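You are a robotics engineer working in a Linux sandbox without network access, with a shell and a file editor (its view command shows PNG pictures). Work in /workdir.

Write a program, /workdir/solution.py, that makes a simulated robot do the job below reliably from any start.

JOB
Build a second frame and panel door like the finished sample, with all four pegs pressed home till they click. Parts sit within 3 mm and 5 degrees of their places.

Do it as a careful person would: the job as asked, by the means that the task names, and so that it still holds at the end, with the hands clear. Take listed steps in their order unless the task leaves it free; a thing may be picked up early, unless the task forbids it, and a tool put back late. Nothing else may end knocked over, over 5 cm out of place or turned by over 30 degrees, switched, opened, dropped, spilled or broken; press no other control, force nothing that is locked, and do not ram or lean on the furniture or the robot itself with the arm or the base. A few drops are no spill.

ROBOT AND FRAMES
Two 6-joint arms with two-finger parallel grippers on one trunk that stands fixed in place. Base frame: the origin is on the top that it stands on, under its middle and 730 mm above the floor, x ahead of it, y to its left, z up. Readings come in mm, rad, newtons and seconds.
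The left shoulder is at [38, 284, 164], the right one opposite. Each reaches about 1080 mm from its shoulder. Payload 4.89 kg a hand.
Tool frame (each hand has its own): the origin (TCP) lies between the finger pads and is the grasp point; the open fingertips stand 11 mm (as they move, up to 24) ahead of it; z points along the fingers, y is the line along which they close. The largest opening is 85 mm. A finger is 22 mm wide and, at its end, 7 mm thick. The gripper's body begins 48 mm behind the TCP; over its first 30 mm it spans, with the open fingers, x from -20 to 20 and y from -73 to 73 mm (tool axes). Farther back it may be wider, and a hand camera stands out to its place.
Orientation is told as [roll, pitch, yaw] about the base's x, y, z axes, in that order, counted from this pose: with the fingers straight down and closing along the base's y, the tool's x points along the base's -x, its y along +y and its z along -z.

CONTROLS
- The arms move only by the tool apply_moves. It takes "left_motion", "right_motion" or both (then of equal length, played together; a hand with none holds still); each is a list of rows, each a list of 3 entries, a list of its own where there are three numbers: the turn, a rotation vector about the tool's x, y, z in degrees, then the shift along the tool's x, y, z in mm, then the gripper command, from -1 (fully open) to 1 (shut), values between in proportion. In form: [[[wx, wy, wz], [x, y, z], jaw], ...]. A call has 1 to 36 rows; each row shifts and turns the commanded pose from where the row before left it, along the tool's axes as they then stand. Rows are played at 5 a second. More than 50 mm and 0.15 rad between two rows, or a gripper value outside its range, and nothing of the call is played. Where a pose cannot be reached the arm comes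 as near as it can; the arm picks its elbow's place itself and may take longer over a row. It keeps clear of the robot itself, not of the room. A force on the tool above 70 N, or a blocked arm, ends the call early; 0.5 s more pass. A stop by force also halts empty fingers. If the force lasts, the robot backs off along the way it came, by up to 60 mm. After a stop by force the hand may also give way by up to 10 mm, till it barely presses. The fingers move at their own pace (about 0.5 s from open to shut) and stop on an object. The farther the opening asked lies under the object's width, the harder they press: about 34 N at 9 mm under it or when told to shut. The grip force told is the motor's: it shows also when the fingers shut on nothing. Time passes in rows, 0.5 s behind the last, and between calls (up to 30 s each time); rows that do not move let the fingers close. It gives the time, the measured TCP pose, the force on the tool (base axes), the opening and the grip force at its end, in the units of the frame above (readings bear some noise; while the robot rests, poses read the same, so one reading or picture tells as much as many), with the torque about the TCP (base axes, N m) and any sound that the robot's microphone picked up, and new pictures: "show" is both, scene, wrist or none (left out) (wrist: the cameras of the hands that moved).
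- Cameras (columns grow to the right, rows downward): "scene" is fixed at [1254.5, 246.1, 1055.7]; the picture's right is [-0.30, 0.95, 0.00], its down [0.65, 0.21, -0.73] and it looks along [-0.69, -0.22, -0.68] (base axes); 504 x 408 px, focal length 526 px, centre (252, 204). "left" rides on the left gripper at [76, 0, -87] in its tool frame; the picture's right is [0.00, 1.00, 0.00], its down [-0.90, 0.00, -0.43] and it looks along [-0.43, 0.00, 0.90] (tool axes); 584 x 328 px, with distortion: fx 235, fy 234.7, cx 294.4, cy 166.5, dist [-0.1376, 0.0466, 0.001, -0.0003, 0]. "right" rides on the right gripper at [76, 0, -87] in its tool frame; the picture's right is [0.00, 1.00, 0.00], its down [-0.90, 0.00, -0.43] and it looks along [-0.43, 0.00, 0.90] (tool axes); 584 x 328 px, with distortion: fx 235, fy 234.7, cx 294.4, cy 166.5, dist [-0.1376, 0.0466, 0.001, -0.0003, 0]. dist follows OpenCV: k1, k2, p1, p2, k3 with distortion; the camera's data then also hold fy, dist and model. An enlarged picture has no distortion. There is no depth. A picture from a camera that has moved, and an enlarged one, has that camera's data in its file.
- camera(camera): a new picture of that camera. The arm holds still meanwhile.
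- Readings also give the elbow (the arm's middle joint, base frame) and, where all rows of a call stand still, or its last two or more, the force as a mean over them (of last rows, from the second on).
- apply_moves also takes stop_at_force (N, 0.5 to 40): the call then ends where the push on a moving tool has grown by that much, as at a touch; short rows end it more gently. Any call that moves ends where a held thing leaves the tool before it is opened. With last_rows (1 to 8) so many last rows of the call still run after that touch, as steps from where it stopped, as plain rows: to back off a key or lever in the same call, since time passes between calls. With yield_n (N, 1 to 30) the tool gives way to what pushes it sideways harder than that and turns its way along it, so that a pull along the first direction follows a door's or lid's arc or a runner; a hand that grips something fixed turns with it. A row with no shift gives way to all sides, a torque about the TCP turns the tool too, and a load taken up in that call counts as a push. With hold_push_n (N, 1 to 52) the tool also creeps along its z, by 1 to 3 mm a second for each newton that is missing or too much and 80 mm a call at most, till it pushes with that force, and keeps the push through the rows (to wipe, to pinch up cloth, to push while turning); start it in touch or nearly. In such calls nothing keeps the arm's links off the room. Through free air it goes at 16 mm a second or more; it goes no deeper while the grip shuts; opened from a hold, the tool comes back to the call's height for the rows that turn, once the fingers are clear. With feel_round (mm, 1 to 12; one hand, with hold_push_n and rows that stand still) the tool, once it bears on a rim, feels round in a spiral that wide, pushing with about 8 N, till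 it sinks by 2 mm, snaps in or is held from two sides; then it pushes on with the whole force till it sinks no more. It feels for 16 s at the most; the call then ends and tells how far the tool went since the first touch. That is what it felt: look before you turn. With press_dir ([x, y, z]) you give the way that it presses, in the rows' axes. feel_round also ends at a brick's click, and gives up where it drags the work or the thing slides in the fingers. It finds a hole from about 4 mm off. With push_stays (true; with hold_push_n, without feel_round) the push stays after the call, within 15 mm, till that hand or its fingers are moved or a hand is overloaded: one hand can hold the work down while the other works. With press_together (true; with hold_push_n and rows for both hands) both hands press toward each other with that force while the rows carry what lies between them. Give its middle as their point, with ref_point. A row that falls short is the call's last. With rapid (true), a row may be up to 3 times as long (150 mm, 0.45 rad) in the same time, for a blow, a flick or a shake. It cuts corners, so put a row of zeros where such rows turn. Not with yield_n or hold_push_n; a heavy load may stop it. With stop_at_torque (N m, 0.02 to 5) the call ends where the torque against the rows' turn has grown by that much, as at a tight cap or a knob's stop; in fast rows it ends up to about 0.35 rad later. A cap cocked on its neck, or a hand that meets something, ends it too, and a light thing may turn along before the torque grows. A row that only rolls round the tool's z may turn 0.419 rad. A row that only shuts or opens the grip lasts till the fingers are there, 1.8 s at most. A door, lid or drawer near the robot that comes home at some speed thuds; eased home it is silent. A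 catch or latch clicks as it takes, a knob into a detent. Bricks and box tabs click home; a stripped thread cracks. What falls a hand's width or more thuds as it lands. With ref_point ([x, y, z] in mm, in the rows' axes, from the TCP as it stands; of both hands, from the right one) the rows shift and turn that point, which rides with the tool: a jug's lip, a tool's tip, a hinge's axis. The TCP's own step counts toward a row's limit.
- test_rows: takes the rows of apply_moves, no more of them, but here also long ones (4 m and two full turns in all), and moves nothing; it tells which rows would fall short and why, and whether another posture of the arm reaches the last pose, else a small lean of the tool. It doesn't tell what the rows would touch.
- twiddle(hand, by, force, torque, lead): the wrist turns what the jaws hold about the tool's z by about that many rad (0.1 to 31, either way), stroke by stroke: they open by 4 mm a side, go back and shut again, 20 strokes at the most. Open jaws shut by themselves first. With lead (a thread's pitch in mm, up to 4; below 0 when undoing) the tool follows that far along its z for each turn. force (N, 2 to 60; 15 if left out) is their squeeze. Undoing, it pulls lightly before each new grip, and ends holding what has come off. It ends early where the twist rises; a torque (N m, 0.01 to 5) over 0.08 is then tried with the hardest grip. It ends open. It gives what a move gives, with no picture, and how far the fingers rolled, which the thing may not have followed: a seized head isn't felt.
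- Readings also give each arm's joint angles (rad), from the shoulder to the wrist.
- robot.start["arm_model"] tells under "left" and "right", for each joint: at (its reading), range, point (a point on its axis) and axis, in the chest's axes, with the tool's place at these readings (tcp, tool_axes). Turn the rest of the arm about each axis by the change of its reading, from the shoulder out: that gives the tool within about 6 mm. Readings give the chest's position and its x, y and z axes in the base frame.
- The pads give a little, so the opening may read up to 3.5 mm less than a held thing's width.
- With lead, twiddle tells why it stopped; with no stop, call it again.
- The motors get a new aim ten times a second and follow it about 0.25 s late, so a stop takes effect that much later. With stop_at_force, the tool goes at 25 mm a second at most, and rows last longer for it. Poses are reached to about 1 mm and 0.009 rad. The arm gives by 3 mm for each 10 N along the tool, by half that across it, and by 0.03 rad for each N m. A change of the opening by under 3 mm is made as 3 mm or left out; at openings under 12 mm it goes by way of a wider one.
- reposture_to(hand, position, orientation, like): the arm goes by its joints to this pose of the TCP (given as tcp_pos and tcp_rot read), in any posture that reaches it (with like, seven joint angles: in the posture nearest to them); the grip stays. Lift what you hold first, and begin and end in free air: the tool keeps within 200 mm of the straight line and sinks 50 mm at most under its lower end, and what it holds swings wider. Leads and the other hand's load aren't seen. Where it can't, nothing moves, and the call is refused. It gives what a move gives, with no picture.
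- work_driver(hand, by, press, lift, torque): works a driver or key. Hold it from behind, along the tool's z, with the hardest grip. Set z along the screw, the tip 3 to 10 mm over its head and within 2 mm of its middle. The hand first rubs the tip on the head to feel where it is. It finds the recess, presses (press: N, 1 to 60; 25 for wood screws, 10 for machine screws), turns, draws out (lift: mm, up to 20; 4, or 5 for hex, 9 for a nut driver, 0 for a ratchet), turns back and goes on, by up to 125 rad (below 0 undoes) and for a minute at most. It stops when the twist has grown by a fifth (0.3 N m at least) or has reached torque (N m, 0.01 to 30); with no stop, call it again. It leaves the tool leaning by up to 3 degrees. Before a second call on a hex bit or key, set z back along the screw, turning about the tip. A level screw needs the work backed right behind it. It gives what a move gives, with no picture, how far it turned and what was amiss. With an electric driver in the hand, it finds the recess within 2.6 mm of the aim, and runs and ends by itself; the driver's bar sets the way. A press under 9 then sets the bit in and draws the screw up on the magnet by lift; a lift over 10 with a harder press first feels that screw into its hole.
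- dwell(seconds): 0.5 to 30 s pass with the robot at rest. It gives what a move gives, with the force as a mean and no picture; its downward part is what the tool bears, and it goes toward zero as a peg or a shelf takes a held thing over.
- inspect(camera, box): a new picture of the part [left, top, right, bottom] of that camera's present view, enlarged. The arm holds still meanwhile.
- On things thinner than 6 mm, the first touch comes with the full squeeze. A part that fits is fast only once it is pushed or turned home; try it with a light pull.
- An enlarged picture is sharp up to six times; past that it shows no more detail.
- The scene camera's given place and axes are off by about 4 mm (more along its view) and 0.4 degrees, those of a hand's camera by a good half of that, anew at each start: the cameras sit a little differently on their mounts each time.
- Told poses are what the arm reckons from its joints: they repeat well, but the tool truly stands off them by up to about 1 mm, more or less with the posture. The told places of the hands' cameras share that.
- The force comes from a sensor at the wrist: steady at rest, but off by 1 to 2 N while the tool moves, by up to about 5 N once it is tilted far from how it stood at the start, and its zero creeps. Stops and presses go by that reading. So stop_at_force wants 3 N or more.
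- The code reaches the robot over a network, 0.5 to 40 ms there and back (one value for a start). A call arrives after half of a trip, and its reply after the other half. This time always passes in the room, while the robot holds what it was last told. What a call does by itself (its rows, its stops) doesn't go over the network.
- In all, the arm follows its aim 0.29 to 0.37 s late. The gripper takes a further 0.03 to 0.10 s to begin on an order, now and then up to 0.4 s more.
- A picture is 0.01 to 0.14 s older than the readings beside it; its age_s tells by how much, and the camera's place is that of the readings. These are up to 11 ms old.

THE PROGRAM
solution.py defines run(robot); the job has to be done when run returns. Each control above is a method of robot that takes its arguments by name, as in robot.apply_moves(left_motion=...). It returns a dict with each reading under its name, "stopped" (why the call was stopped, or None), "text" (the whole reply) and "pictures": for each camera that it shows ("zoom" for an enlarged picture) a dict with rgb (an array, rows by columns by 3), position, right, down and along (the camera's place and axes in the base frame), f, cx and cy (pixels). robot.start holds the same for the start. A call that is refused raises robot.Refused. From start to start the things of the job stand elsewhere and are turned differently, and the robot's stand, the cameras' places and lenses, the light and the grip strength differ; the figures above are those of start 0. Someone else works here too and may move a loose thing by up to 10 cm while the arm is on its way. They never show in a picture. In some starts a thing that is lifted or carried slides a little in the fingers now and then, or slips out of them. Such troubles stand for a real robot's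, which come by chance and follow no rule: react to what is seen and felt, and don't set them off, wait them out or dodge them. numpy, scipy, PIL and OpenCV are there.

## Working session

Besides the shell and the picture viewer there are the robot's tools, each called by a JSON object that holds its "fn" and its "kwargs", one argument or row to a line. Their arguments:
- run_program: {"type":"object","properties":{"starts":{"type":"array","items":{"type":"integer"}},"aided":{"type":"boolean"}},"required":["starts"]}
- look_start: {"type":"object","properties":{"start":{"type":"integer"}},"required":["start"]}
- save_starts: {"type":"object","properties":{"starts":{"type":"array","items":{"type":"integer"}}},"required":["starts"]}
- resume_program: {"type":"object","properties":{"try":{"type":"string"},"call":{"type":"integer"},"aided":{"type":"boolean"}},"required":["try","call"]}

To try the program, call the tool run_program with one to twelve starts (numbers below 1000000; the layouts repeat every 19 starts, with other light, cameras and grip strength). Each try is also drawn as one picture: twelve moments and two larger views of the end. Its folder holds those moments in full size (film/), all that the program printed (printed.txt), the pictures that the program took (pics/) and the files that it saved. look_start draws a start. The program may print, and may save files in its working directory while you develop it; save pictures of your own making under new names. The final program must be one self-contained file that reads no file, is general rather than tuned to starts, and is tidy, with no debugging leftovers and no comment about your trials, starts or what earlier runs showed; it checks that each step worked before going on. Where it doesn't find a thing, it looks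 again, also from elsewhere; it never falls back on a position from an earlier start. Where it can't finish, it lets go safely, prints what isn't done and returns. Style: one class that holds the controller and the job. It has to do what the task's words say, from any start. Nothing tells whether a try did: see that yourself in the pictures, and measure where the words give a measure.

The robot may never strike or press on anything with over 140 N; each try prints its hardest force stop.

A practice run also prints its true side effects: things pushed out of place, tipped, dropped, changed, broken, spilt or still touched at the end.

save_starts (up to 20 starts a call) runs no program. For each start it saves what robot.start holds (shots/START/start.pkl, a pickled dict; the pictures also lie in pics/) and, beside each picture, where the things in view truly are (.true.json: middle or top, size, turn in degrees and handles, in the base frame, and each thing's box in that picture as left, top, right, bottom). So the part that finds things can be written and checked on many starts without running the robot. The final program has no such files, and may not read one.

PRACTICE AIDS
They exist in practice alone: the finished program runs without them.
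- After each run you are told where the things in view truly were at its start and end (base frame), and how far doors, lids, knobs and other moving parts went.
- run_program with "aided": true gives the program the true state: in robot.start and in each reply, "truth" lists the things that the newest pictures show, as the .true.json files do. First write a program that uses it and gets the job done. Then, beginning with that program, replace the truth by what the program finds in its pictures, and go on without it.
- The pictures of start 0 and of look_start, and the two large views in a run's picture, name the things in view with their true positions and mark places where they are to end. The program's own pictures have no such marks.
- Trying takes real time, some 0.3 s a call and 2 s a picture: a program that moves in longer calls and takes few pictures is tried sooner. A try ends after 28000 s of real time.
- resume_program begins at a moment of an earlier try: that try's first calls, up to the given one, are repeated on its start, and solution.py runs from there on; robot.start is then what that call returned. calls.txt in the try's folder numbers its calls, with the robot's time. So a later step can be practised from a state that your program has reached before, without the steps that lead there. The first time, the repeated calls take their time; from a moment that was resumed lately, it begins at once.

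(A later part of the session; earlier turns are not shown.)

```bash
cd /workdir && cat src/50_handle.py
```

```text
    # ------------------------------------------------------------------ handling things

    def grasp(self, rot, corner, width, spreads, cost):
        """A way to hold a thing, in its frame: the fingertips' lowest edge or corner lies at this point."""
        lean = rot[2, 0]
        pos = corner - self.fingertip(width) * rot[:, 2] + 11 * np.sign(lean) * (abs(lean) > 0.1) * rot[:, 0]
        return SimpleNamespace(pos=pos, rot=rot, width=width, spreads=spreads, cost=cost)

    def cross_grasps(self, along, width, depth, cost=0.0):
        """Ways to grip a part across this width, at this point along it and this far over its middle plane."""
        ways = []
        for yaw, pitch in itertools.product((0, 180), (0, -12, 12, -25, 25)):
            corner = np.array([along + np.sign(pitch) * (11 if yaw else -11), 0, depth])
            ways.append(self.grasp(self.tool(yaw, pitch), corner, width, (22, 14, 8),
                                   cost + abs(pitch) / (4 if depth > 0 else 8)))
        return ways

    def part_grasps(self, part):
        """Ways to take a wooden part: best deep and near its middle, else by its top edges or by a tenon."""
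        (length, width, _), *tenons = KINDS[part.kind]["boxes"]
        depths = [(GRIP_DEPTH[part.kind], 0)] + [(SHALLOW_GRIP, 4)] * (part.kind != "panel")
        ways = [way for along in np.array([0, -1, 1, -2, 2]) * length / 8 for depth, cost in depths
                for way in self.cross_grasps(along, width, depth, cost + abs(along) / 15)]
        for along in (-86, 86) if "rail" in part.kind else ():
            ways += self.cross_grasps(along, tenons[0][1], -4.0, 11.0)
        return ways

    def grasps(self, thing):
        return self.peg_grasps(thing) if thing.kind == "peg" else self.part_grasps(thing)

    def graspable(self, thing):
        """The best plan to pick a thing up where it lies, or None."""
        return next(self.plans(thing, [thing], self.grasps(thing)), None)

    def peg_grasps(self, peg):
        """Ways to pick a peg up from above."""
        if abs(self.slope(peg)) > 58:
            top = peg.pos - 7.5 * np.sign(self.slope(peg)) * peg.rot[:, 0]
            ways = [self.grasp(self.tool(yaw), top, 10, (14, 8), 0) for yaw in range(0, 360, 30)]
        else:
            ways = []
            for yaw, pitch in itertools.product(self.heading(peg) + np.array([0, 180]), PEG_PITCHES):
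                cost = max(pitch / 10, -pitch / 7)
                ways += [*self.side_grasps(peg, yaw, pitch, cost), *self.end_grasps(peg, yaw + 90, pitch, cost + 3)]
        for way in ways:
            way.pos, way.rot = (way.pos - peg.pos) @ peg.rot, peg.rot.T @ way.rot
        return ways

    def side_grasps(self, peg, yaw, pitch, cost):
        """Ways to grip a lying peg across, in the base frame."""
        stations = (-9, -6, 3, 9) if pitch else (-7, -12, -2, -19, 8, 15, 19)
        for skew, along, depth in itertools.product((0, -14, 14), stations, (3.4, 2.2, 6.0)):
            yield self.grasp(self.tool(yaw + skew, pitch), peg.pos + along * peg.rot[:, 0] - depth * UP, 10,
                             (14, 9) if skew else (14, 8, 5),
                             cost + abs(skew) / 4 + abs(along + 8) / 5 + abs(depth - 3.4))

    def end_grasps(self, peg, yaw, pitch, cost):
        """Ways to grip a peg from end to end, as where it lies close along something, in the base frame."""
        ends = peg.pos + np.outer((-16.5, 16.5), peg.rot[:, 0])
        asides = (0, -1.5, 1.5, -3, 3) if pitch else (0, -2, 2, -4, 4, -6, 6, -7.5, 7.5, -9, 9, -10, 10)
        for skew, aside, depth in itertools.product((0, -5, 5, -10, 10, -15, 15, -22, 22), asides, (3.4, 2.3)):
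            way = self.grasp(self.tool(yaw + skew, pitch), peg.pos + aside * self.turned(yaw + skew)[:, 0] - depth * UP,
                             33, (12, 7), cost + abs(skew) / 6)
            x, _, z = ((ends - way.pos) @ way.rot).T
            overlap = min(11 - np.abs(x).max(), 1.5 * (self.fingertip(33) - z.max()))
            if overlap > 0.8:
                way.cost += 5 / overlap - 1
                yield way

    @staticmethod
    def holding(part, grasp):
        return part.pos + part.rot @ grasp.pos, part.rot @ grasp.rot

    def missed(self, part, grasp):
        """How often this grasp has failed on a part that lay here."""
        return sum(self.alike(self.holding(part, grasp), miss, 5) for miss in self.misses)

    def obstacles(self, part):
        """Boxes round all that a hand must keep off while it handles this part."""
        boxes = self.boxes(self.others(part)) + self.tall_things()
        for sample in self.loose("sample"):
            boxes += [(sample.pos + sample.rot @ [x, y, 0], sample.rot, np.array([5, 5, 26]))
                      for x in (-113.5, 113.5) for y in (-83, 83)]
        return boxes

    def clearance(self, pos, rot, opening, obstacles):
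        """The room round the pads (less the floor just under them) and round the rest of the hand."""
        pads, bulk = (pos + points @ rot.T for points in self.hand_points(opening))
        near = [box for box in obstacles if self.distance(pos, [box]) < 330]
        touch = min(self.distance(pads, near).min(), pads[:, 2].min())
        return touch if touch < 0.6 else self.distance(pads + 5 * UP, near).min(), self.distance(bulk, near).min()

    def spread(self, pose, grasp, obstacles):
        """The best opening to come to or leave this grasp with, and what its want of room costs; or None."""
        choices = []
        for n, extra in enumerate((0,) + grasp.spreads):
            pads, bulk = self.clearance(*pose, min(grasp.width + extra, 85), obstacles)
            if pads > 0.8 and bulk > 3:
                choices.append((1.5 * max(0, 4 - pads) + max(0, 10 - bulk) / 3 + 0.8 * n, grasp.width + extra))
            elif n == 0:
                return None
            if n and choices and choices[-1][0] <= 0.8 * n:
                break
        return min(choices[1:], default=None)

    def plans(self, part, targets, grasps, hands=HANDS):
        """The ways to bring a part to one of these poses with one of these grasps, the best first."""
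        obstacles = self.obstacles(part)
        options = []
        for hand, grasp in itertools.product(hands, grasps):
            pos, rot = self.holding(part, grasp)
            spare, roll = min(self.reach(hand, pos, rot), self.reach(hand, self.above(pos), rot))
            change = abs(roll - self.reach(hand, *self.aim[hand])[1]) / 200 + 3 * (hand != self.hand)
            change += 5 * self.missed(part, grasp)
            for target in targets if spare > 0 else ():
                pos, rot = self.holding(target, grasp)
                end_spare, end_roll = min(self.reach(hand, pos, rot), self.reach(hand, self.above(pos), rot))
                if end_spare > 0:
                    cost = grasp.cost + change + abs(end_roll - roll) / 150 + 20 / (min(spare, end_spare) + 6)
                    options.append(SimpleNamespace(hand=hand, grasp=grasp, target=target, cost=cost))
        ready, spreads = [], {}
        for option in sorted(options, key=lambda option: option.cost) + [None]:
            while ready and (option is None or ready[0].cost <= option.cost):
                yield ready.pop(0)
            if option:
                ends = []
                for place in (part, option.target):
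                    key = id(option.grasp), id(place)
                    if key not in spreads and None not in ends:
                        spreads[key] = self.spread(self.holding(place, option.grasp), option.grasp, obstacles)
                    ends.append(spreads.get(key))
                if None not in ends:
                    option.cost += ends[0][0] + ends[1][0] - 1.6
                    option.wide, option.release = ends[0][1], ends[1][1]
                    ready = sorted(ready + [option], key=lambda option: option.cost)

    @staticmethod
    def above(pos):
        return np.array([pos[0], pos[1], max(CLEAR_HEIGHT, pos[2] + 45)])

    def cargo(self, part, grasp):
        """A held part's points in the tool's frame."""
        pos, rot = self.holding(part, grasp)
        return (self.footprint(part)[::3] - pos) @ rot

    def approach(self, part, targets, grasps):
        """Brings a hand over a part, by the best plan that the robot can follow. Gives that plan."""
        barred = []
        for plan in self.plans(part, targets, grasps):
            pick, place = self.holding(part, plan.grasp), self.holding(plan.target, plan.grasp)
            if any(hand == plan.hand and self.alike(pick, first, 25) and self.alike(place, second, 25)
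                   for hand, first, second in barred):
                continue
            over = self.above(pick[0]), pick[1]
            onward = self.route(plan.hand, over, (self.above(place[0]), place[1]), self.cargo(part, plan.grasp))
            if onward and self.travel(plan.hand, *over, then=[[pick], [over], onward, [place]]):
                return plan
            barred.append((plan.hand, pick, place))
            if len(barred) == 40:
                break
        self.misses += [pick for _, pick, _ in barred]
        raise RuntimeError(f"there is no way to take a {part.kind}")

    def take(self, part, targets, grasps):
        """Closes the jaws on a part, for a move to one of its targets. Both are functions, asked after each look.

        Gives the plan, or None if a wooden part has turned out to lie elsewhere, so that all is to be thought over.
        """
        expected = self.copy(part)
        for _ in range(5):
            if part.kind != "peg" and np.abs(self.extent([part]) - self.extent([expected])).max() > 12:
                return None
            plan = self.approach(part, targets(), grasps())
            before = self.copy(part)
            self.misses.append(self.holding(part, plan.grasp))
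            if not self.confirm(part):
                self.relocate(part)
                continue
            if np.abs(self.extent([part]) - self.extent([before])).max() > 3:
                self.misses.pop()
                plan = self.approach(part, targets(), grasps())
                self.misses.append(self.holding(part, plan.grasp))
            pos, rot = self.holding(part, plan.grasp)
            self.jaw[self.hand] = min(plan.wide, 85.0)
            nearby = [thing for thing in self.others(self.board) if self.distance(pos, self.boxes([thing])) < 70]
            lowest = (pos + self.hand_points(plan.wide)[0] @ rot.T)[:, 2].min()
            lift = self.extent(nearby)[:, 2].max() + 7 - lowest
            self.move(pos + lift * UP, rot)
            before = self.copy(part)
            if not self.confirm(part) or np.abs(self.extent([part]) - self.extent([before])).max() > 4:
                self.relocate(part)
                continue
            pos, rot = self.holding(part, plan.grasp)
            self.trim(pos + lift * UP, rot)
            touched = not self.feel(pos, 5.0, step=3.0)
            short = self.pose(self.hand)[0] - pos
            if short[2] > 2.5 or np.linalg.norm(short) > 4:
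                self.aim[self.hand] = self.pose(self.hand)
                self.rise()
                self.relocate(part)
                continue
            if touched:
                self.move(pos + (short[2] + 1.0) * UP)
            plan.idle = self.reply[f"{self.hand}_wrist_force"][2]
            self.close_on(plan.grasp.width)
            if self.grips(plan):
                plan.part, plan.points = part, self.cargo(part, plan.grasp)
                self.load = plan
                self.misses.pop()
                return plan
            self.set_jaw(plan.wide)
            self.rise()
            self.relocate(part)
        raise RuntimeError(f"a {part.kind} could not be gripped")

    def come_shut(self, pos, yaws, then=()):
        """Brings a hand to this place with its fingers shut and pointing down, turned to one of these yaws."""
        options = [(self.angle_between(self.tool(yaw), self.aim[hand][1]) + 500 * (hand != self.hand), hand, yaw)
                   for hand in HANDS for yaw in yaws]
        for _, hand, yaw in sorted(options):
            rot = self.tool(yaw)
            poses = [(stop, rot) for stop in (self.above(pos), pos, *then)]
            legs = [[pose] for pose in poses[1:]]
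            if min(self.reach(hand, *pose)[0] for pose in poses) > 0 and self.travel(hand, *poses[0], then=legs):
                self.jaw[hand] = 0.0
                return self.move(pos)
        raise RuntimeError("no hand gets there to push")

    def release(self, opening):
        self.load = None
        self.set_jaw(opening)
        self.rise()

    def bring_over(self, plan, target):
        """Lifts the load and carries it over a target."""
        pos, rot = self.holding(target, plan.grasp)
        if not self.travel(self.hand, self.above(pos), rot):
            raise RuntimeError(f"there is no way to carry a {plan.part.kind}")
        if not self.grips(plan):
            raise RuntimeError(f"a {plan.part.kind} slipped out of the fingers")

    def grips(self, plan):
        return abs(self.opening() + 1 - plan.grasp.width) < 4

    def check_load(self, plan):
        """Measures how the load sits in the jaws and corrects the grasp. Gives by how much it has slid."""
        part, grasp = plan.part, plan.grasp
        pos, rot = self.pose(self.hand)
        expected = self.new_part(part.kind, pos - rot @ grasp.rot.T @ grasp.pos, rot @ grasp.rot.T)
        view = self.snap(self.extent([expected]))
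        reaches = (3, 2, 1.5, 1, 0.8, 0.8) if part.kind == "peg" else (9, 7, 5, 3, 2, 1.2, 1.2)
        held = self.fit([self.copy(expected)], [view], (), reaches, free=True)
        if held.support < 0.55:
            return math.inf
        if part.kind == "peg":
            # One picture tells little of so small a thing's depth and tilt, so only its tip is followed.
            eye, tip = ((point - expected.pos) @ expected.rot for point in (view.eye, held.pos + 16 * held.rot[:, 0]))
            shift = eye + (tip - eye) * eye[2] / (eye[2] - tip[2]) - [16, 0, 0]
            held = self.new_part("peg", expected.pos + expected.rot @ shift, expected.rot)
        grasp.pos, grasp.rot = (pos - held.pos) @ held.rot, held.rot.T @ rot
        return np.abs(self.extent([held]) - self.extent([expected])).max()

    def set_down(self, plan, target, leeway):
        """Lowers the load onto a target and lets it go, unless it bears on something more than leeway above it."""
        pos, rot = self.holding(target, plan.grasp)
        self.move(pos + 30 * UP, rot)
        self.feel(pos + 0.3 * UP, 5.0, step=3.0)
        if self.pose(self.hand)[0][2] > pos[2] + leeway:
            raise RuntimeError(f"something lies where a {plan.part.kind} is to go")
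        self.release(plan.release)
        plan.part.pos, plan.part.rot = target.pos.copy(), target.rot.copy()

    def topple(self, part):
        """Tips over a part that stands on its edge, toward the side with more room."""
        across = self.unit(part.rot[:, 2] * [1, 1, 0])
        around = self.boxes(self.others(part, self.board, self.fence))
        way = max((across, -across), key=lambda way: self.distance(self.footprint(part) + 45 * way, around).mean())
        top = part.pos + (KINDS[part.kind]["boxes"][0][1] / 2 - 7 + self.fingertip(0)) * UP
        start, end = top - 31 * way, top + 15 * way
        self.come_shut(start + 20 * UP, self.heading(part) + np.array([0, 180]), [start, end])
        if self.feel(start, 5.0):
            self.feel(end, 8.0)
        self.rise()
        self.relocate(part)

    def loosen(self, part):
        """Draws a part that is joined to others, or too near them to be gripped, away by the fingertips on its top."""
        def room(shift):
            gaps = self.distance(self.footprint(part) + shift, self.boxes(self.others(part, self.board, self.fence)))
            return min(gaps.min(), 20) + np.minimum(gaps, 25).mean() - abs(part.pos + shift - self.board.pos)[0] / 20

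        for _ in range(5):
            if part.kind in WOODEN and abs(part.rot[2, 2]) < 0.6:
                self.topple(part)
                continue
            joined = part.kind in WOODEN and self.joined(part)
            if not joined and self.graspable(part):
                return
            length, turn = (40, 90) if joined else (20, 15)
            shift = max((length * self.turned(self.heading(part) + yaw)[:, 0] for yaw in range(0, 360, turn)), key=room)
            top = part.pos + (KINDS[part.kind]["boxes"][0][2] / 2 + self.fingertip(0)) * UP
            self.come_shut(top + 15 * UP, self.heading(part) + np.arange(0, 360, 90), [top, top + shift])
            self.feel(top - 4 * UP, 4.0)
            self.press(8.0, shift)
            self.ease_off()
            part.pos = part.pos + shift / 2
            self.relocate(part)
        raise RuntimeError(f"a {part.kind} does not come free")

    def carry(self, part, targets):
        """Picks a part up and lays it down at one of these poses, unless it turns out to have been moved."""
        if part.kind != "peg":
            self.loosen(part)
        plan = self.take(part, lambda: targets, lambda: self.grasps(part))
        if plan:
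            self.bring_over(plan, plan.target)
            if part.kind != "peg":
                self.check_load(plan)
            self.set_down(plan, plan.target, 9.0)
            if not self.confirm(part):
                self.relocate(part)

    def free_places(self, part, keep_off, wish):
        """Places on the board where a part can lie clear of everything, the nearest to this point first."""
        cell, board = 5.0, self.board
        xs, ys = np.arange(-175, 176, cell), np.arange(-530, 531, cell)
        points = board.pos + np.stack(np.broadcast_arrays(xs[:, None], ys[None], 13.0), -1) @ board.rot.T
        free = (self.distance(points, self.boxes(self.others(part, board)) + keep_off) > 8).astype(np.uint8)
        length, width, _ = np.max(KINDS[part.kind]["boxes"], axis=0)
        places = []
        for yaw in (180,) if part.kind == "peg" else (0, 90):
            room = np.add((length, width), {"peg": (24, 40), "panel": (6, 6)}.get(part.kind, (6, 24)))
            kernel = np.ones([int(side / cell) + 1 for side in (room[::-1] if yaw == 90 else room)], np.uint8)
            fits = cv2.erode(free, kernel, borderType=cv2.BORDER_CONSTANT, borderValue=0)
            spare = np.minimum(cv2.distanceTransform(fits, cv2.DIST_L2, 3) * cell, 25)
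            costs = np.linalg.norm(points - wish, axis=-1) - 6 * spare
            places += [(costs[i, j], points[i, j], yaw) for i, j in np.argwhere(fits)]
        chosen = []
        for _, point, yaw in sorted(places, key=lambda place: place[0]):
            if all(np.linalg.norm(point - other) > 60 for other, _ in chosen):
                chosen.append((point, yaw))
                yield self.part_at(part.kind, point, self.heading(board) + yaw)

    def laid_like(self, peg, place):
        """A peg's pose for laying it down at this place, as it slopes now, just over the board."""
        slope = min(max(self.slope(peg), -45), 45)
        height = BOARD_TOP + 0.5 + self.peg_height(slope)
        return self.new_part("peg", [place.pos[0], place.pos[1], height], self.turned(self.heading(place), slope))

    def put_aside(self, part, keep_off, wish=None):
        """Moves a loose thing to a free place on the board, outside these boxes."""
        if part.kind == "peg":
            self.examine_peg(part)
        if part.kind != "peg" or part.pos[2] > PART_MID + 4:
            self.loosen(part)
        for place in itertools.islice(self.free_places(part, keep_off, part.pos if wish is None else wish), 8):
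            turned = self.beside(place, part.kind, 0, 0, 180)
            targets = [self.laid_like(part, place)] if part.kind == "peg" else [place, turned]
            if next(self.plans(part, targets, self.grasps(part)), None):
                return self.carry(part, targets)
        raise RuntimeError(f"a {part.kind} cannot be moved aside")
```

```bash
cd /workdir && sed -n 1,240p src/60_job.py
```

```text
    # ------------------------------------------------------------------ the frame and the panels

    def places(self, slot, gap=0.0):
        """The poses that a part may have in this slot, or this far out of it."""
        if slot == "first stile":
            return [self.beside(self.fence, "stile", 0, 30 + gap, 0)]
        kind, x, y, headings, _, _ = SLOTS[slot]
        return [self.beside(self.door["first stile"], kind, x, y + gap, yaw) for yaw in headings]

    def axes(self):
        """The door's axes: x along the first stile, y away from the fence."""
        return self.door.get("first stile", self.fence).rot

    @staticmethod
    def gaps(slot):
        return SLOTS[slot][4:] if slot in SLOTS else (7.0, 0.0)

    def nearest_place(self, part, slot):
        return self.copy(max(self.places(slot), key=lambda place: np.sum(place.rot * part.rot)))

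    def misfit(self, part, slot):
        """How far a part is out of a slot, and how far the worse of its ends is to one side."""
        place = self.nearest_place(part, slot)
        half = KINDS[part.kind]["boxes"][-1][0] / 2
        offs = np.array([part.pos - place.pos + end * half * (part.rot[:, 0] - place.rot[:, 0]) for end in (-1, 1)])
        offs = offs @ self.axes()
        if slot == "first stile":
            return offs[:, 1].max(), max(abs(offs[:, 0].mean()) - 15, np.ptp(offs[:, 1]))
        return offs[:, 1].max(), max(np.abs(offs[:, 0]).max(), np.ptp(offs[:, 1]))

    def area(self, x_span, y_span):
        """A box over the board, from spans measured from the fence's middle."""
        middle = self.fence.pos + self.fence.rot @ [np.mean(x_span), np.mean(y_span), 0]
        return middle, self.fence.rot, np.array([np.ptp(x_span) / 2, np.ptp(y_span) / 2, 60])

    def lane(self, slot):
        """The box that a part and the fingers sweep on the way into a slot."""
        gap = 10.0 if slot == "first stile" else SLOTS[slot][4]
        local = (self.extent(self.places(slot)[:1] + self.places(slot, gap)[:1]) - self.fence.pos) @ self.fence.rot
        low, high = local.min(axis=0), local.max(axis=0)
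        aside, behind = (7, 16) if "stile" in slot else (6, 6) if "panel" in slot else (16, 6)
        return self.area((low[0] - aside, high[0] + aside), (low[1] - 4, high[1] + behind))

    def intruders(self, box, part):
        """The wooden parts that lie on others, and the loose things but this part that reach into a box."""
        return [thing for thing in self.loose(*WOODEN, "peg") if self.is_raised(thing)
                or thing is not part and self.distance(self.footprint(thing), [box]).min() < 0]

    def inspect_door(self):
        """Measures the door and all that lies on its part of the board."""
        zone = self.area((-150, 150), (-10, 310))
        view = self.look(self.corners(zone) * [1, 1, 0] + PART_MID * UP, 330 * UP, border=0.0)
        stile = self.door.get("first stile")
        if len(self.door) > 1 and self.best_fit(stile, [view], self.others(stile), (4, 2.5, 1.5, 1)).support < 0.7:
            self.follow_door()
        for slot, part in self.door.items():
            if part.kind == "panel":
                place = self.nearest_place(part, slot)
                part.pos, part.rot = place.pos, place.rot
        shown = [thing for thing in self.things if thing.kind in WOODEN + ("fence",)
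                 and self.visible(view, self.footprint(thing) + 12 * UP, self.others(thing)).mean() > 0.7]
        matched = [thing for thing in shown if self.refit(thing, [view])]
        if matched:
            mount = self.mount[self.hand]
            self.fit(matched, [view], self.without(self.things, matched), (1.5, 1.2, 1), hand=self.hand)
            self.mount[self.hand] = mount
        self.add_pegs([view])
        for part in self.without(shown, matched + [self.fence]):
            if not (part.fitted and part.support > 0.4 or self.enclosed(part)):
                self.relocate(part)

    def follow_door(self):
        """Finds the first stile again, and takes along the door's parts that have moved with it."""
        stile, parts = self.door["first stile"], [thing for thing in self.things if thing.fitted]
        views, rest = self.views_round(stile.pos + 50 * stile.rot[:, 1]), self.others(*parts)
        parallel = [found for found in self.find(views, ["stile"], 2, stile.pos[:2], (260, 260), rest)
                    if abs(found.rot[:, 0] @ stile.rot[:, 0]) > 0.8 and np.linalg.norm(found.pos - stile.pos) < 130]
        if parallel:
            found = min(parallel, key=lambda found: found.pos @ stile.rot[:, 1])
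            turn = self.turned((self.heading(found) - self.heading(stile) + 90) % 180 - 90)
            moved = [self.new_part(p.kind, found.pos + turn @ (p.pos - stile.pos), turn @ p.rot) for p in parts]
            for part, there in zip(parts, moved):
                here = self.fit([self.copy(part)], views, self.others(part), (2, 1.2))
                if part.hole or self.fit([there], views, rest + moved, (3, 2, 1.2)).support > here.support:
                    part.pos, part.rot = there.pos, there.rot

    def enclosed(self, part):
        """Whether a part is held in the closed frame."""
        return part.fitted and part.kind != "stile" and "second stile" in self.door

    def review(self):
        """Takes the parts that have left their slots off the list of those in place. Tells whether any has."""
        count = len(self.door)
        pinned = [thing.hole[0] for thing in self.things if thing.hole]
        for slot, part in reversed(list(self.door.items())):
            gap, aside = self.misfit(part, slot)
            held = slot in pinned or self.enclosed(part) or slot == "first stile" and self.joined(part)
            if not held and (not self.is_flat(part) or abs(gap) > 7 or aside > (7 if part.kind == "stile" else 14)):
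                self.unfit(part)
        return len(self.door) < count

    def make_room(self, box, part):
        """Moves loose things other than this part out of a box, and out of the whole work area if it can."""
        for _ in range(8):
            things = sorted(self.intruders(box, part), key=lambda thing: (thing.kind == "peg", -thing.pos[2]))
            if not things:
                return
            for thing, keep_off in itertools.product(things, (self.area(*WORK_SPANS), box)):
                try:
                    self.put_aside(thing, [keep_off, box])
                    break
                except RuntimeError:
                    if self.load or self.without([thing], self.things):
                        raise
        raise RuntimeError("the way into the door cannot be cleared")

    def clear_pegs(self):
        """Takes the pegs out of the work area while there is room round them."""
        for _ in PEG_HOLES:
            for peg in self.intruders(self.area((-150, 150), (0, 240)), None):
                if peg.kind == "peg" and self.graspable(peg):
                    self.put_aside(peg, [self.area(*WORK_SPANS)])
                    break

    def tenon_offsets(self):
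        """How far the free end of each rail is to one side of its place."""
        stile = self.door["first stile"]
        ends = [[(self.door[slot].pos + end * self.door[slot].rot[:, 0] - stile.pos) @ stile.rot for end in (-97, 97)]
                for slot in RAILS]
        return np.array([max(pair, key=lambda end: end[1])[0] - SLOTS[slot][1] for slot, pair in zip(RAILS, ends)])

    def slide_grasps(self, part, slot):
        """Ways to grip a part that keep the fingers out of the door's way."""
        outer = np.sign(part.rot[:, 0] @ self.axes()[:, 1])
        widths = [box[1] for box in KINDS[part.kind]["boxes"]]
        if slot in RAILS:
            return (self.cross_grasps(-30 * outer, widths[0], GRIP_DEPTH[part.kind], 9.0 * part.fitted)
                    + self.cross_grasps(92 * outer, widths[1], -4.0, 6.0))
        if part.kind == "panel":
            return self.cross_grasps(45 * outer, widths[0], OVER_TENONS)
        depth = OVER_TENONS if slot in SLOTS else GRIP_DEPTH[part.kind]
        return [way for along in (0, -55, 55) for way in self.cross_grasps(along, widths[0], depth, abs(along) / 10)]

    def slide(self, part, slot):
        """Grips a part that lies before its slot and slides it in over the board, feeling for the way."""
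        sideways, outward, _ = self.axes().T
        start_gap, end_gap = self.gaps(slot)
        seen, home = self.copy(part), self.nearest_place(part, slot)
        if slot == "first stile":
            home.pos += sideways * np.clip((part.pos - home.pos) @ sideways, -12, 12)
        elif slot == "second stile":
            home.pos += sideways * self.tenon_offsets().mean()
        end = self.new_part(part.kind, home.pos + max(end_gap, 1.0) * outward, home.rot)
        plan = self.take(part, lambda: [end], lambda: self.slide_grasps(part, slot))
        if not plan:
            return None
        self.load = None
        if np.linalg.norm(part.pos - seen.pos) > 4:
            return self.release(plan.wide)
        home.pos += (part.pos - seen.pos) * [1, 1, 0]
        self.refit(part, [self.snap(self.extent([part]), 25.0)], (2.5, 1.5, 1, 0.8))
        pos, rot = self.pose(self.hand)
        gap = (part.pos - home.pos) @ outward
        turn = home.rot @ part.rot.T
        goal, rot = home.pos + turn @ (pos - part.pos), turn @ rot
        goal[2] = pos[2] + np.clip((self.reply[f"{self.hand}_wrist_force"][2] - plan.idle - 0.5) / 7, 0, 0.6)
        if 8 < gap < start_gap - 5 and self.misfit(seen, slot)[1] > 2.5:
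            self.feel(pos + (start_gap - gap) * outward, 15.0)
            gap = start_gap
        for shift in (0.0, 0.0, 1.0, -1.0, 2.0, -2.0):
            self.trim(goal + shift * sideways + gap * outward, rot)
            self.feel(goal + shift * sideways + (end_gap or -2.0) * outward, 7.0, rot, step=2.5)
            gap = (self.pose(self.hand)[0] - goal) @ outward
            if gap < end_gap + 3:
                break
            gap += 2.5
        else:
            gap = start_gap
            self.feel(goal + gap * outward, 15.0)
        self.aim[self.hand] = self.pose(self.hand)
        part.pos, part.rot = home.pos + max(gap, 0.0) * outward, home.rot
        return self.release(plan.release)

    def square_rails(self):
        """Swings the rails' free ends to where the second stile's mortises will meet them."""
        for _ in range(5):
            offsets = self.tenon_offsets()
            if np.ptp(offsets) < 1.4 and np.abs(offsets).max() < 2:
                return
            slot = RAILS[np.abs(offsets).argmax()]
            self.slide(self.door[slot], slot)
            self.inspect_door()

    def shove(self, part, slot, along, force):
        """Pushes a part home with the side of the shut fingers, at this point along the fence from its middle."""
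        sideways, outward, _ = self.axes().T
        half = np.max((self.extent([part]) - part.pos) @ outward)
        contact = (half + 11) * outward + along * sideways + (14.5 + self.fingertip(0) - PART_MID) * UP
        start = part.pos + contact + 5 * outward
        place = self.places(slot)[0].pos
        end = start + ((place + contact - start) @ outward - (0 if part.kind == "panel" else 6)) * outward
        self.come_shut(start + 26 * UP, self.heading(self.door["first stile"]) + np.array([90, -90]), [start, end])
        if not self.feel(start, 5.0, step=3.0):
            raise RuntimeError("something lies behind the door")
        self.feel(end, force)
        gap = (self.pose(self.hand)[0] - contact - place) @ outward
        part.pos = part.pos + (max(gap, 0) - (part.pos - place) @ outward) * outward
        self.move(self.aim[self.hand][0] + 4 * outward)
        self.rise()

    def push_home(self, part, slot):
        for along, force in [(0.0, 7.0)] if part.kind == "panel" else [(0.0, 14.0), (-90.0, 10.0), (90.0, 10.0)]:
            self.shove(part, slot, along, force)

    def choose(self, slots):
        """The slot and loose part to go on with: one that lies before its slot, else the least hindered."""
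        def effort(pair):
            slot, part = pair
            gap, aside = self.misfit(part, slot)
            return 1000 * len(self.intruders(self.lane(slot), part)) + 500 * (aside > 6) + abs(gap) + aside

        pairs = [(slot, part) for slot in slots for part in self.loose(SLOTS[slot][0] if slot in SLOTS else "stile")]
        return min(pairs, key=effort)

    def fit_part(self, slots):
        """Fits a part into one of these slots."""
        slot, part = self.choose(slots)
        start_gap, end_gap = self.gaps(slot)
        for attempt in range(8):
            self.make_room(self.lane(slot), part)
            if not part.sided:
                self.find_groove(part)
            gap, aside = self.misfit(part, slot)
            if not (-4 < gap < start_gap + 10 and aside < (14 if self.joined(part) else 8) and self.is_flat(part)):
                self.carry(part, self.places(slot, start_gap))
            elif not part.sided:
                continue
            elif gap < 1.6 + 0.15 * attempt and (part.kind == "panel" or aside < 1.8 + 0.1 * attempt):
                part.fitted = True
```

```bash
cd /workdir && sed -n 241,470p src/60_job.py
```

```text
                self.door[slot] = part
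                return
            else:
                if slot == "second stile" and gap > start_gap - 5:
                    self.square_rails()
                if gap > end_gap + 4 or not end_gap:
                    self.slide(part, slot)
                if end_gap and self.misfit(part, slot)[0] < end_gap + 4:
                    self.push_home(part, slot)
            self.inspect_door()
            if self.review():
                return
        raise RuntimeError(f"the {slot} does not go home")

    # ------------------------------------------------------------------ the pegs

    def hole(self, name):
        """The middle of a peg hole's rim."""
        stile = self.door[name[0]]
        return stile.pos + stile.rot @ KINDS["stile"]["holes"][name[1]]

    def measure_hole(self, name):
        """Measures a hole, with its stile, from where the hand is."""
        self.refit(self.door[name[0]], [self.snap(self.hole(name)[None], 35.0)], (3, 2, 1.5, 1, 0.8))
        return self.hole(name)

    def upright_in(self, name, depth):
        """The poses of a peg that stands this deep in a hole."""
        middle = self.hole(name) + (16.5 - depth) * UP
        return [self.new_part("peg", middle, self.turned(yaw, 90)) for yaw in range(0, 360, 30)]

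    def head_grasps(self, peg):
        """Ways to take a peg by its head so that it can be stood in a hole."""
        if peg.rot[2, 0] < -0.95:
            return self.peg_grasps(peg)
        if abs(peg.rot[2, 0]) > 0.15 or abs(peg.pos[2] - KINDS["peg"]["mid"]) > 2:
            return []
        return [self.grasp(self.tool(180, 60), np.array([-7.8, 0, -3.8]), 10, (12,), 0)]

    def hovering(self, plan, name, height):
        """The hand's pose when the tip of the peg that it holds is this high over a hole."""
        return self.holding(self.new_part("peg", self.hole(name) + (16.5 + height) * UP, plan.target.rot), plan.grasp)

    def stand_peg(self, name):
        """Picks a loose peg up and stands it in this hole."""
        if not self.loose("peg"):
            self.search_pegs()

        def ready(peg):
            grasps = [grasp for grasp in self.head_grasps(peg) if not self.missed(peg, grasp)]
            return any(self.plans(peg, self.upright_in(name, 10), grasps))

        def effort(peg):
            return -1 if ready(peg) else getattr(self.graspable(peg), "cost", 99)

        peg = min(self.loose("peg"), key=effort)
        for _ in range(3):
            if not ready(peg):
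                self.put_aside(peg, [self.area(*DOOR_SPANS)], self.fence.pos + self.fence.rot @ [30, -140, 0])
            self.examine_peg(peg)
            if ready(peg):
                break
        plan = self.take(peg, lambda: self.upright_in(name, 10), lambda: self.head_grasps(peg))
        pos, rot = self.pose(self.hand)
        plan.grasp.rot = peg.rot.T @ rot
        plan.grasp.pos = plan.grasp.rot @ ((pos - peg.pos) @ rot * [1, 0, 1])
        self.bring_over(plan, plan.target)
        self.move(*self.hovering(plan, name, 9.0))
        if self.slope(peg) < 45 and self.check_load(plan) > 3.5:
            raise RuntimeError("a peg has slid in the fingers")
        self.insert_peg(plan, name)

    def shift_peg(self, name):
        """Draws the standing peg out and stands it in another hole, unless it is so fast that the door comes along."""
        peg, origin = self.standing, self.standing.hole
        plan = self.take(peg, lambda: self.upright_in(name, 10), lambda: self.head_grasps(peg))
        pos = self.aim[self.hand][0]
        self.standing, peg.hole, peg.fitted = None, None, False
        drawn = self.feel(pos + 24 * UP, 8.0)
        if self.grips(plan) and (not drawn or self.reply[f"{self.hand}_wrist_force"][2] < plan.idle - 1.5):
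            self.measure_hole(origin)
            if not drawn or self.door[origin[0]].support < 0.5:
                self.feel(pos, 8.0)
                self.standing, peg.hole, peg.fitted = peg, origin, True
                self.release(plan.release)
                raise RuntimeError("a peg does not come out")
        self.bring_over(plan, plan.target)
        self.move(*self.hovering(plan, name, 9.0))
        self.insert_peg(plan, name)

    def insert_peg(self, plan, name):
        """Feels for a hole with the tip of the held peg, and lets the peg go in it."""
        self.measure_hole(name)
        pos, rot = self.hovering(plan, name, 2.0)
        ways = np.array([self.unit(rot[:, 0] * [1, 1, 0]), rot[:, 1]])
        for shift in np.array(HOLE_SEARCH) @ ways:
            self.trim(pos + shift, rot)
            self.feel(pos + shift - 12 * UP, 4.0, step=1.0)
            if 4.5 < pos[2] - self.pose(self.hand)[0][2] < 10:
                self.feel(pos + shift - 12 * UP, 7.0, step=1.0)
            depth = pos[2] - 2 - self.pose(self.hand)[0][2]
            if depth > 6:
                break
            self.move(self.aim[self.hand][0] + (depth + 2) * UP)
        else:
            raise RuntimeError("a peg does not find its hole")
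        peg = self.standing = plan.part
        peg.pos, peg.rot = self.hole(name) + (16.5 - depth) * UP, plan.target.rot
        peg.hole, peg.fitted = name, True
        self.load = None
        self.set_jaw(plan.release)
        self.move(self.aim[self.hand][0] - 22 * rot[:, 2])
        self.rise()

    def press_peg(self):
        """Presses the standing peg with the shut fingertips, harder and harder, and listens for its click."""
        peg, clicks = self.standing, self.clicks
        rim = self.hole(peg.hole) + self.fingertip(0) * UP
        self.come_shut(rim + 32 * UP, range(-180, 180, 30))
        if self.feel(rim + 8 * UP, 5.0):
            self.things, self.standing = self.others(peg), None
            raise RuntimeError("no peg stands in the hole")
        for force in (20, 35, 52):
            if self.clicks == clicks:
                self.press(force)
        proud = self.ease_off() - rim[2]
        peg.pos[2] = PART_TOP + proud - 15.5
        if proud > 16.5:
            self.push_home(self.door["second stile"], "second stile")
            raise RuntimeError("a peg does not go down")
        if self.clicks > clicks:
            self.pegged.add(peg.hole)
            self.standing = None
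        else:
            peg.tried.add(peg.hole)

    def fit_peg(self, holes):
        """Takes a peg to one of these free holes after the other, till it clicks in one."""
        if self.misfit(self.door["second stile"], "second stile")[0] > 0.9:
            self.push_home(self.door["second stile"], "second stile")
        self.make_room(self.area((-136, 136), (8, 235)), None)
        if not self.standing:
            self.stand_peg(holes[0])
        peg = self.standing
        while self.standing:
            untried = [name for name in holes if name not in peg.tried]
            if not untried:
                peg.tried.clear()
                raise RuntimeError("a peg clicks in none of the holes")
            if peg.hole not in untried:
                self.shift_peg(min(untried, key=lambda name: np.linalg.norm(self.hole(name) - peg.pos)))
            self.press_peg()

    # ------------------------------------------------------------------ the job

    def missing(self):
        slots = [slot for slot in ("first stile", *SLOTS) if slot not in self.door]
        return slots, [name for name in PEG_HOLES if name not in self.pegged]

    def next_step(self):
        self.review()
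        slots, holes = self.missing()
        if not slots:
            self.fit_peg(holes)
            return self.inspect_door()
        if slots[0] == "first stile":
            self.clear_pegs()
        stage = slots[0].split()[-1]
        return self.fit_part([slot for slot in slots if slot.endswith(stage)] if stage != "stile" else slots[:1])

    def let_go(self):
        """Puts back whatever is held and lifts the hand clear."""
        plan = self.load
        if plan and self.grips(plan):
            plan.release, place = plan.wide, self.copy(plan.part)
            if place.kind == "peg" and abs(self.slope(place)) > 45:
                free = self.free_places(plan.part, [self.area(*DOOR_SPANS)], place.pos)
                targets = [self.laid_like(place, spot) for spot in itertools.islice(free, 12)]
                place = getattr(next(self.plans(place, targets, [plan.grasp], [self.hand]), None), "target", place)
            self.bring_over(plan, place)
            self.set_down(plan, place, math.inf)
        elif plan:
            self.things, self.fall = self.others(plan.part), self.aim[self.hand][0]
        elif self.opening() > self.jaw[self.hand] + 2:
            self.set_jaw(self.opening() + 8)
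        self.load = None
        self.rise()

    def attempt(self, *steps):
        """Runs these steps till one goes wrong. Tells whether none did."""
        try:
            for step in steps:
                step()
        except (RuntimeError, ValueError, self.robot.Refused) as trouble:
            print(f"Setback: {trouble}")
            return False
        return True

    def check_door(self):
        """Closes the finished door up once more if a part stands out, and tells of one that still does."""
        def amiss():
            return [slot for slot, part in self.door.items() if slot in SLOTS and max(self.misfit(part, slot)) > 2.8]

        if amiss():
            self.push_home(self.door["second stile"], "second stile")
            self.inspect_door()
        if amiss():
            print(f"Not quite in place: {', '.join(amiss())}")

    def build(self):
        self.hand = "left"
        self.use("right")
        lost, setbacks = True, 0
        for _ in range(MOST_STEPS):
            if not any(self.missing()) or setbacks == MOST_SETBACKS:
                break
            lost = not self.attempt(*[self.let_go, self.survey, self.inspect_door] * lost, self.next_step)
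            setbacks = setbacks + 1 if lost else 0
        slots, holes = self.missing()
        if slots or holes:
            print(f"Not done: {', '.join(slots + [f'{len(holes)} of the pegs'])}")
        else:
            self.attempt(self.check_door)
        self.attempt(self.let_go, self.park)


def run(robot):
    DoorBuilder(robot).build()
```

```bash
cd /workdir && cat dev/lg.sh dev/sm.sh && wc -l runs/044_start2/log.txt && W=150 dev/lg.sh 044_start2 2>/dev/null | head -120
```

```text
#!/bin/bash
# dev/lg.sh [run [from to]] : compact log; with a call range, all lines of it
d=/workdir/runs/$1; [ -d $d ] || d=$(ls -d /workdir/runs/$1* | tail -1)
if [ -n "$2" ]; then awk -v a=$2 -v b=$3 '$1>=a && $1<=b' $d/log.txt | grep -v -E ' relocate <| examine_peg <| take <| bring_over '
else grep -v -E "${X:-zzzz}| snap | relocate <| examine_peg <| take <| trim err| jaw | approach | confirm True| make_room| loosen| set_down| complete_parts| inspect_door| STEP| bring_over | fit_part | find_groove| no travel| park| let_go| feel .* 5 ok| put_aside" $d/log.txt; fi | sed -E 's/^ *([0-9]+) +[0-9]+ +/\1 /; s/ fn//g; s/ s0.00//g; s/ 22.0 y/ y/g' | cut -c1-${W:-150}
#!/bin/bash
# dev/sm.sh NNN : one-screen summary of every try of a run
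for d in /workdir/runs/$1_*; do echo "== $(basename $d) snaps $(grep -c 'heard: snap' $d/log.txt) thuds $(grep -c 'thud' $d/log.txt) $(tail -1 $d/printed.txt)"; grep -E '!!|Traceback|Error' $d/log.txt | sed -E 's/^ *([0-9]+) +[0-9]+ +/  \1 /; s/a move was stopped: stopped in //; s/; the commanded.*//' | cut -c1-110 | uniq | head -${N:-12}; grep 'Not done' $d/printed.txt; done
2181 runs/044_start2/log.txt
780 survey
806 <sample 348.2 -406.5 y0.1> 
806 <block 234.7 -171.4 20.0 y-90.5 s0.72> 
806 <stile 356.0 166.6 y179.9 s1.00> d[-0.0 1.6 0.0] y-90
806 <stile 356.7 -16.4 y-0.1 s0.96> d[-0.3 1.6 0.0] y90
806 <wide rail 469.3 73.8 y90.1 s1.00> d[-0.7 0.8 0.0] y90
806 <wide rail 243.0 74.3 y-89.9 s1.00> d[0.0 1.3 -0.0] y-90
806 <panel 300.8 75.0 y-89.8 s1.00> d[0.8 1.0 -0.0] y90
806 <board 358.2 -2.0 5.5 y-0.0 s0.19> 
806 <fence 359.6 -48.6 13.5 y0.2 s0.61> 
806 <narrow rail 356.1 74.1 y-89.8 s1.00> d[0.1 1.1 0.0] y90
806 <panel 411.0 74.8 y90.2 s1.00> d[-0.0 0.8 -0.0] y90
806 <peg 271.5 95.6 37.8 y-35.6 t3.0 s0.65> d[0.5 -0.4 0.8] y-114 t87
806 <peg 314.8 10.3 29.8 y-176.6 t3.0 s0.53> d[0.8 0.3 0.8] y-93
806 <peg 391.8 119.1 37.8 y-153.5 t3.0 s0.60> d[0.8 -0.9 0.8] y-66 t84
806 <peg 414.0 17.3 37.8 y-125.0 t3.0 s0.69> d[0.0 0.3 0.8] y-32 t89
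809 door first :<stile 357.0 -16.8 y-0.0 s0.96>d[-0.0 1.2 0.0] y90 middle:[-0.6 1.0] near r:[-0.5 0.4] far ra:[-0.8 1.0] far pa:[-0.3 1.5] near p:[-0.
815 examined <peg 271.2 96.8 37.8 y-35.3 t3.0 s0.98> d[0.2 0.8 0.8] y-114 t87
815 carry <peg 271.2 96.8 37.8 y-35.3 t3.0 s0.98> (<peg 318.2 -127.0 16.3 y180.0 t3.0>)
830 feel [325.1 -127.0 37.7] 5 STOP [-0.6 0.5 -0.1] F [0.3 -0.4 -0.4]
839 examined <peg 414.1 17.8 37.8 y53.6 t3.0 s0.94> d[0.1 0.8 0.8] y-32 t89
839 carry <peg 414.1 17.8 37.8 y53.6 t3.0 s0.94> (<peg 413.2 -127.0 16.3 y180.0 t3.0>)
852 feel [420.1 -127.0 37.7] 5 STOP [0.5 0.6 -0.1] F [0.4 -0.2 0.3]
861 examined <peg 390.8 120.2 37.8 y-154.6 t3.0 s0.93> d[-0.2 0.2 0.8] y-66 t84
861 carry <peg 390.8 120.2 37.8 y-154.6 t3.0 s0.93> (<peg 388.5 398.0 16.3 y180.0 t3.0>)
885 examined <peg 313.9 10.6 29.8 y177.4 t3.0 s0.83> d[-0.1 0.6 0.8] y-93
889 feel [313.9 10.6 54.7] 4 STOP [-0.6 1.5 3.2] F [0.8 -0.5 0.5]
890 robot: [] 8.0 56.0
898 examined <peg 312.5 11.1 29.8 y176.1 t3.0 s0.81> d[0.5 1.1 0.8] y-93
898 relocated <peg 312.5 11.1 29.8 y176.1 t3.0 s0.81> d[0.5 1.1 0.8] y-93
902 feel [312.5 11.1 54.7] 4 STOP [0.5 0.3 3.0] F [0.2 -0.4 0.5]
903 robot: [] 8.0 56.1
911 examined <peg 311.2 11.0 29.8 y177.8 t3.0 s0.86> d[0.2 0.0 0.8] y-94
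911 relocated <peg 311.2 11.0 29.8 y177.8 t3.0 s0.86> d[0.2 0.0 0.8] y-94
915 feel [311.2 11.0 54.7] 4 STOP [0.3 0.5 3.4] F [0.6 -0.4 0.3]
916 robot: ['heard: thud'] 8.0 56.1
924 examined <peg 310.2 11.8 29.8 y175.9 t3.0 s0.86> d[0.2 0.8 0.8] y-94
924 relocated <peg 310.2 11.8 29.8 y175.9 t3.0 s0.86> d[0.2 0.8 0.8] y-94
928 feel [310.2 11.8 54.7] 4 STOP [0.7 0.4 3.1] F [0.3 -0.3 0.3]
929 robot: [] 8.0 57.4
937 examined <peg 312.5 10.7 29.8 y177.7 t3.0 s0.83> d[0.5 0.7 0.8] y-93
937 relocated <peg 312.5 10.7 29.8 y177.7 t3.0 s0.83> d[0.5 0.7 0.8] y-93
941 feel [312.5 10.7 54.7] 4 STOP [0.1 0.5 3.1] F [0.2 -0.8 0.0]
942 robot: [] 8.0 56.3
950 examined <peg 310.5 10.9 29.8 y176.5 t3.0 s0.88> d[0.5 -0.1 0.8] y-94
950 relocated <peg 310.5 10.9 29.8 y176.5 t3.0 s0.88> d[0.5 -0.1 0.8] y-94
950 !! a peg does not come free
956 examined <peg 310.5 10.9 29.8 y177.5 t3.0 s0.87> d[0.5 -0.1 0.8] y-94
960 feel [310.5 10.9 54.7] 4 STOP [0.3 -0.0 3.1] F [0.2 -0.2 0.5]
961 robot: [] 8.0 56.0
969 examined <peg 310.1 11.2 29.8 y175.5 t3.0 s0.87> d[0.1 0.2 0.8] y-94
969 relocated <peg 310.1 11.2 29.8 y175.5 t3.0 s0.87> d[0.1 0.2 0.8] y-94
973 feel [310.1 11.2 54.7] 4 STOP [0.6 0.4 3.2] F [0.4 -0.4 0.5]
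974 robot: [] 8.0 57.4
982 examined <peg 312.5 11.1 29.8 y-1.9 t3.0 s0.80> d[-0.5 0.1 0.8] y-93
982 relocated <peg 312.5 11.1 29.8 y-1.9 t3.0 s0.80> d[-0.5 0.1 0.8] y-93
986 feel [312.5 11.1 54.7] 4 STOP [0.6 0.4 2.9] F [0.6 -0.5 0.4]
987 robot: [] 8.0 56.1
995 examined <peg 311.2 11.1 29.8 y-1.8 t3.0 s0.82> d[0.2 0.1 0.8] y-94
995 relocated <peg 311.2 11.1 29.8 y-1.8 t3.0 s0.82> d[0.2 0.1 0.8] y-94
999 feel [311.2 11.1 54.7] 4 STOP [0.4 0.4 3.3] F [0.4 -0.8 0.3]
1000 robot: [] 8.0 55.9
1008 examined <peg 310.5 11.3 29.8 y176.0 t3.0 s0.86> d[-0.5 0.3 0.8] y-94
1008 relocated <peg 310.5 11.3 29.8 y176.0 t3.0 s0.86> d[-0.5 0.3 0.8] y-94
1012 feel [310.5 11.3 54.7] 4 STOP [0.3 -0.3 3.1] F [0.3 -0.6 0.0]
1013 robot: [] 8.0 57.6
1021 examined <peg 313.2 11.0 29.8 y-2.5 t3.0 s0.81> d[0.2 0.0 0.8] y-94
1021 relocated <peg 313.2 11.0 29.8 y-2.5 t3.0 s0.81> d[0.2 0.0 0.8] y-94
1021 !! a peg does not come free
1027 examined <peg 313.2 11.2 29.8 y177.1 t3.0 s0.87> d[0.2 0.2 0.8] y-94
1031 feel [313.2 11.2 54.7] 4 STOP [-0.1 0.3 3.2] F [0.4 -0.8 0.5]
1032 robot: [] 8.0 56.3
1040 examined <peg 311.2 11.3 29.8 y175.0 t3.0 s0.89> d[0.2 0.3 0.8] y-95
1040 relocated <peg 311.2 11.3 29.8 y175.0 t3.0 s0.89> d[0.2 0.3 0.8] y-95
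1044 feel [311.2 11.3 54.7] 4 STOP [0.9 0.3 2.9] F [0.2 -0.4 0.2]
1045 robot: [] 8.0 57.5
1053 examined <peg 314.0 11.0 29.8 y177.0 t3.0 s0.80> d[0.0 -0.0 0.8] y-94
1053 relocated <peg 314.0 11.0 29.8 y177.0 t3.0 s0.80> d[0.0 -0.0 0.8] y-94
1057 feel [314.0 11.0 54.7] 4 STOP [0.6 0.4 3.2] F [0.2 -0.5 0.3]
1058 robot: [] 8.0 56.0
1066 examined <peg 311.5 11.3 29.8 y174.2 t3.0 s0.86> d[-0.5 0.3 0.8] y-95
1066 relocated <peg 311.5 11.3 29.8 y174.2 t3.0 s0.86> d[-0.5 0.3 0.8] y-95
1070 feel [311.5 11.3 54.7] 4 STOP [0.4 0.5 3.0] F [0.0 -0.3 0.2]
1071 robot: [] 8.0 57.4
1079 examined <peg 314.3 11.0 29.8 y176.0 t3.0 s0.81> d[0.3 0.0 0.8] y-94
1079 relocated <peg 314.3 11.0 29.8 y176.0 t3.0 s0.81> d[0.3 0.0 0.8] y-94
1083 feel [314.3 11.0 54.7] 4 STOP [0.3 -0.0 3.3] F [0.4 -0.4 0.3]
1084 robot: [] 8.0 56.1
1092 examined <peg 312.2 11.0 29.8 y175.6 t3.0 s0.82> d[0.2 0.0 0.8] y-95
1092 relocated <peg 312.2 11.0 29.8 y175.6 t3.0 s0.82> d[0.2 0.0 0.8] y-95
1092 !! a peg does not come free
1098 examined <peg 312.6 11.0 29.8 y175.5 t3.0 s0.85> d[0.6 0.0 0.8] y-95
1102 feel [312.6 11.0 54.7] 4 STOP [0.9 0.2 3.2] F [0.0 -0.1 0.1]
1103 robot: [] 8.0 57.7
1111 examined <peg 314.9 11.0 29.8 y176.7 t3.0 s0.82> d[-0.1 0.0 0.8] y-94
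1111 relocated <peg 314.9 11.0 29.8 y176.7 t3.0 s0.82> d[-0.1 0.0 0.8] y-94
1115 feel [314.9 11.0 54.7] 4 STOP [0.2 0.2 3.3] F [-0.1 -0.5 0.4]
1116 robot: [] 8.0 56.1
1124 examined <peg 312.8 11.0 29.8 y175.2 t3.0 s0.85> d[-0.2 0.0 0.8] y-95
1124 relocated <peg 312.8 11.0 29.8 y175.2 t3.0 s0.85> d[-0.2 0.0 0.8] y-95
1128 feel [312.8 11.0 54.7] 4 STOP [-0.1 0.5 3.2] F [-0.1 -0.3 0.7]
1129 robot: [] 8.0 57.4
1137 examined <peg 315.6 11.0 29.8 y176.2 t3.0 s0.85> d[-0.4 -0.0 0.8] y-94
1137 relocated <peg 315.6 11.0 29.8 y176.2 t3.0 s0.85> d[-0.4 -0.0 0.8] y-94
1141 feel [315.6 11.0 54.7] 4 STOP [0.5 0.4 3.1] F [0.1 -0.5 0.2]
1142 robot: [] 8.0 56.0
1150 examined <peg 313.2 11.2 29.8 y175.1 t3.0 s0.83> d[0.2 0.2 0.8] y-95
1150 relocated <peg 313.2 11.2 29.8 y175.1 t3.0 s0.83> d[0.2 0.2 0.8] y-95
1154 feel [313.2 11.2 54.7] 4 STOP [0.5 0.2 3.2] F [0.6 -0.2 0.5]
1155 robot: [] 8.0 57.5
1163 examined <peg 316.1 10.8 29.8 y176.7 t3.0 s0.83> d[0.1 -0.2 0.8] y-94
1163 relocated <peg 316.1 10.8 29.8 y176.7 t3.0 s0.83> d[0.1 -0.2 0.8] y-94
1163 !! a peg does not come free
1169 examined <peg 316.2 10.8 29.8 y177.0 t3.0 s0.82> d[0.2 -0.2 0.8] y-94
1173 feel [316.2 10.8 54.7] 4 STOP [0.3 -0.1 3.1] F [0.5 0.1 0.3]
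1174 robot: [] 8.0 56.2
1182 examined <peg 314.0 10.8 29.8 y1.2 t3.0 s0.83> d[0.0 -0.2 0.8] y-94
1182 relocated <peg 314.0 10.8 29.8 y1.2 t3.0 s0.83> d[0.0 -0.2 0.8] y-94
1186 feel [314.0 10.8 54.7] 4 STOP [0.2 0.6 3.2] F [0.1 0.0 0.6]
1187 robot: [] 8.0 56.1
```

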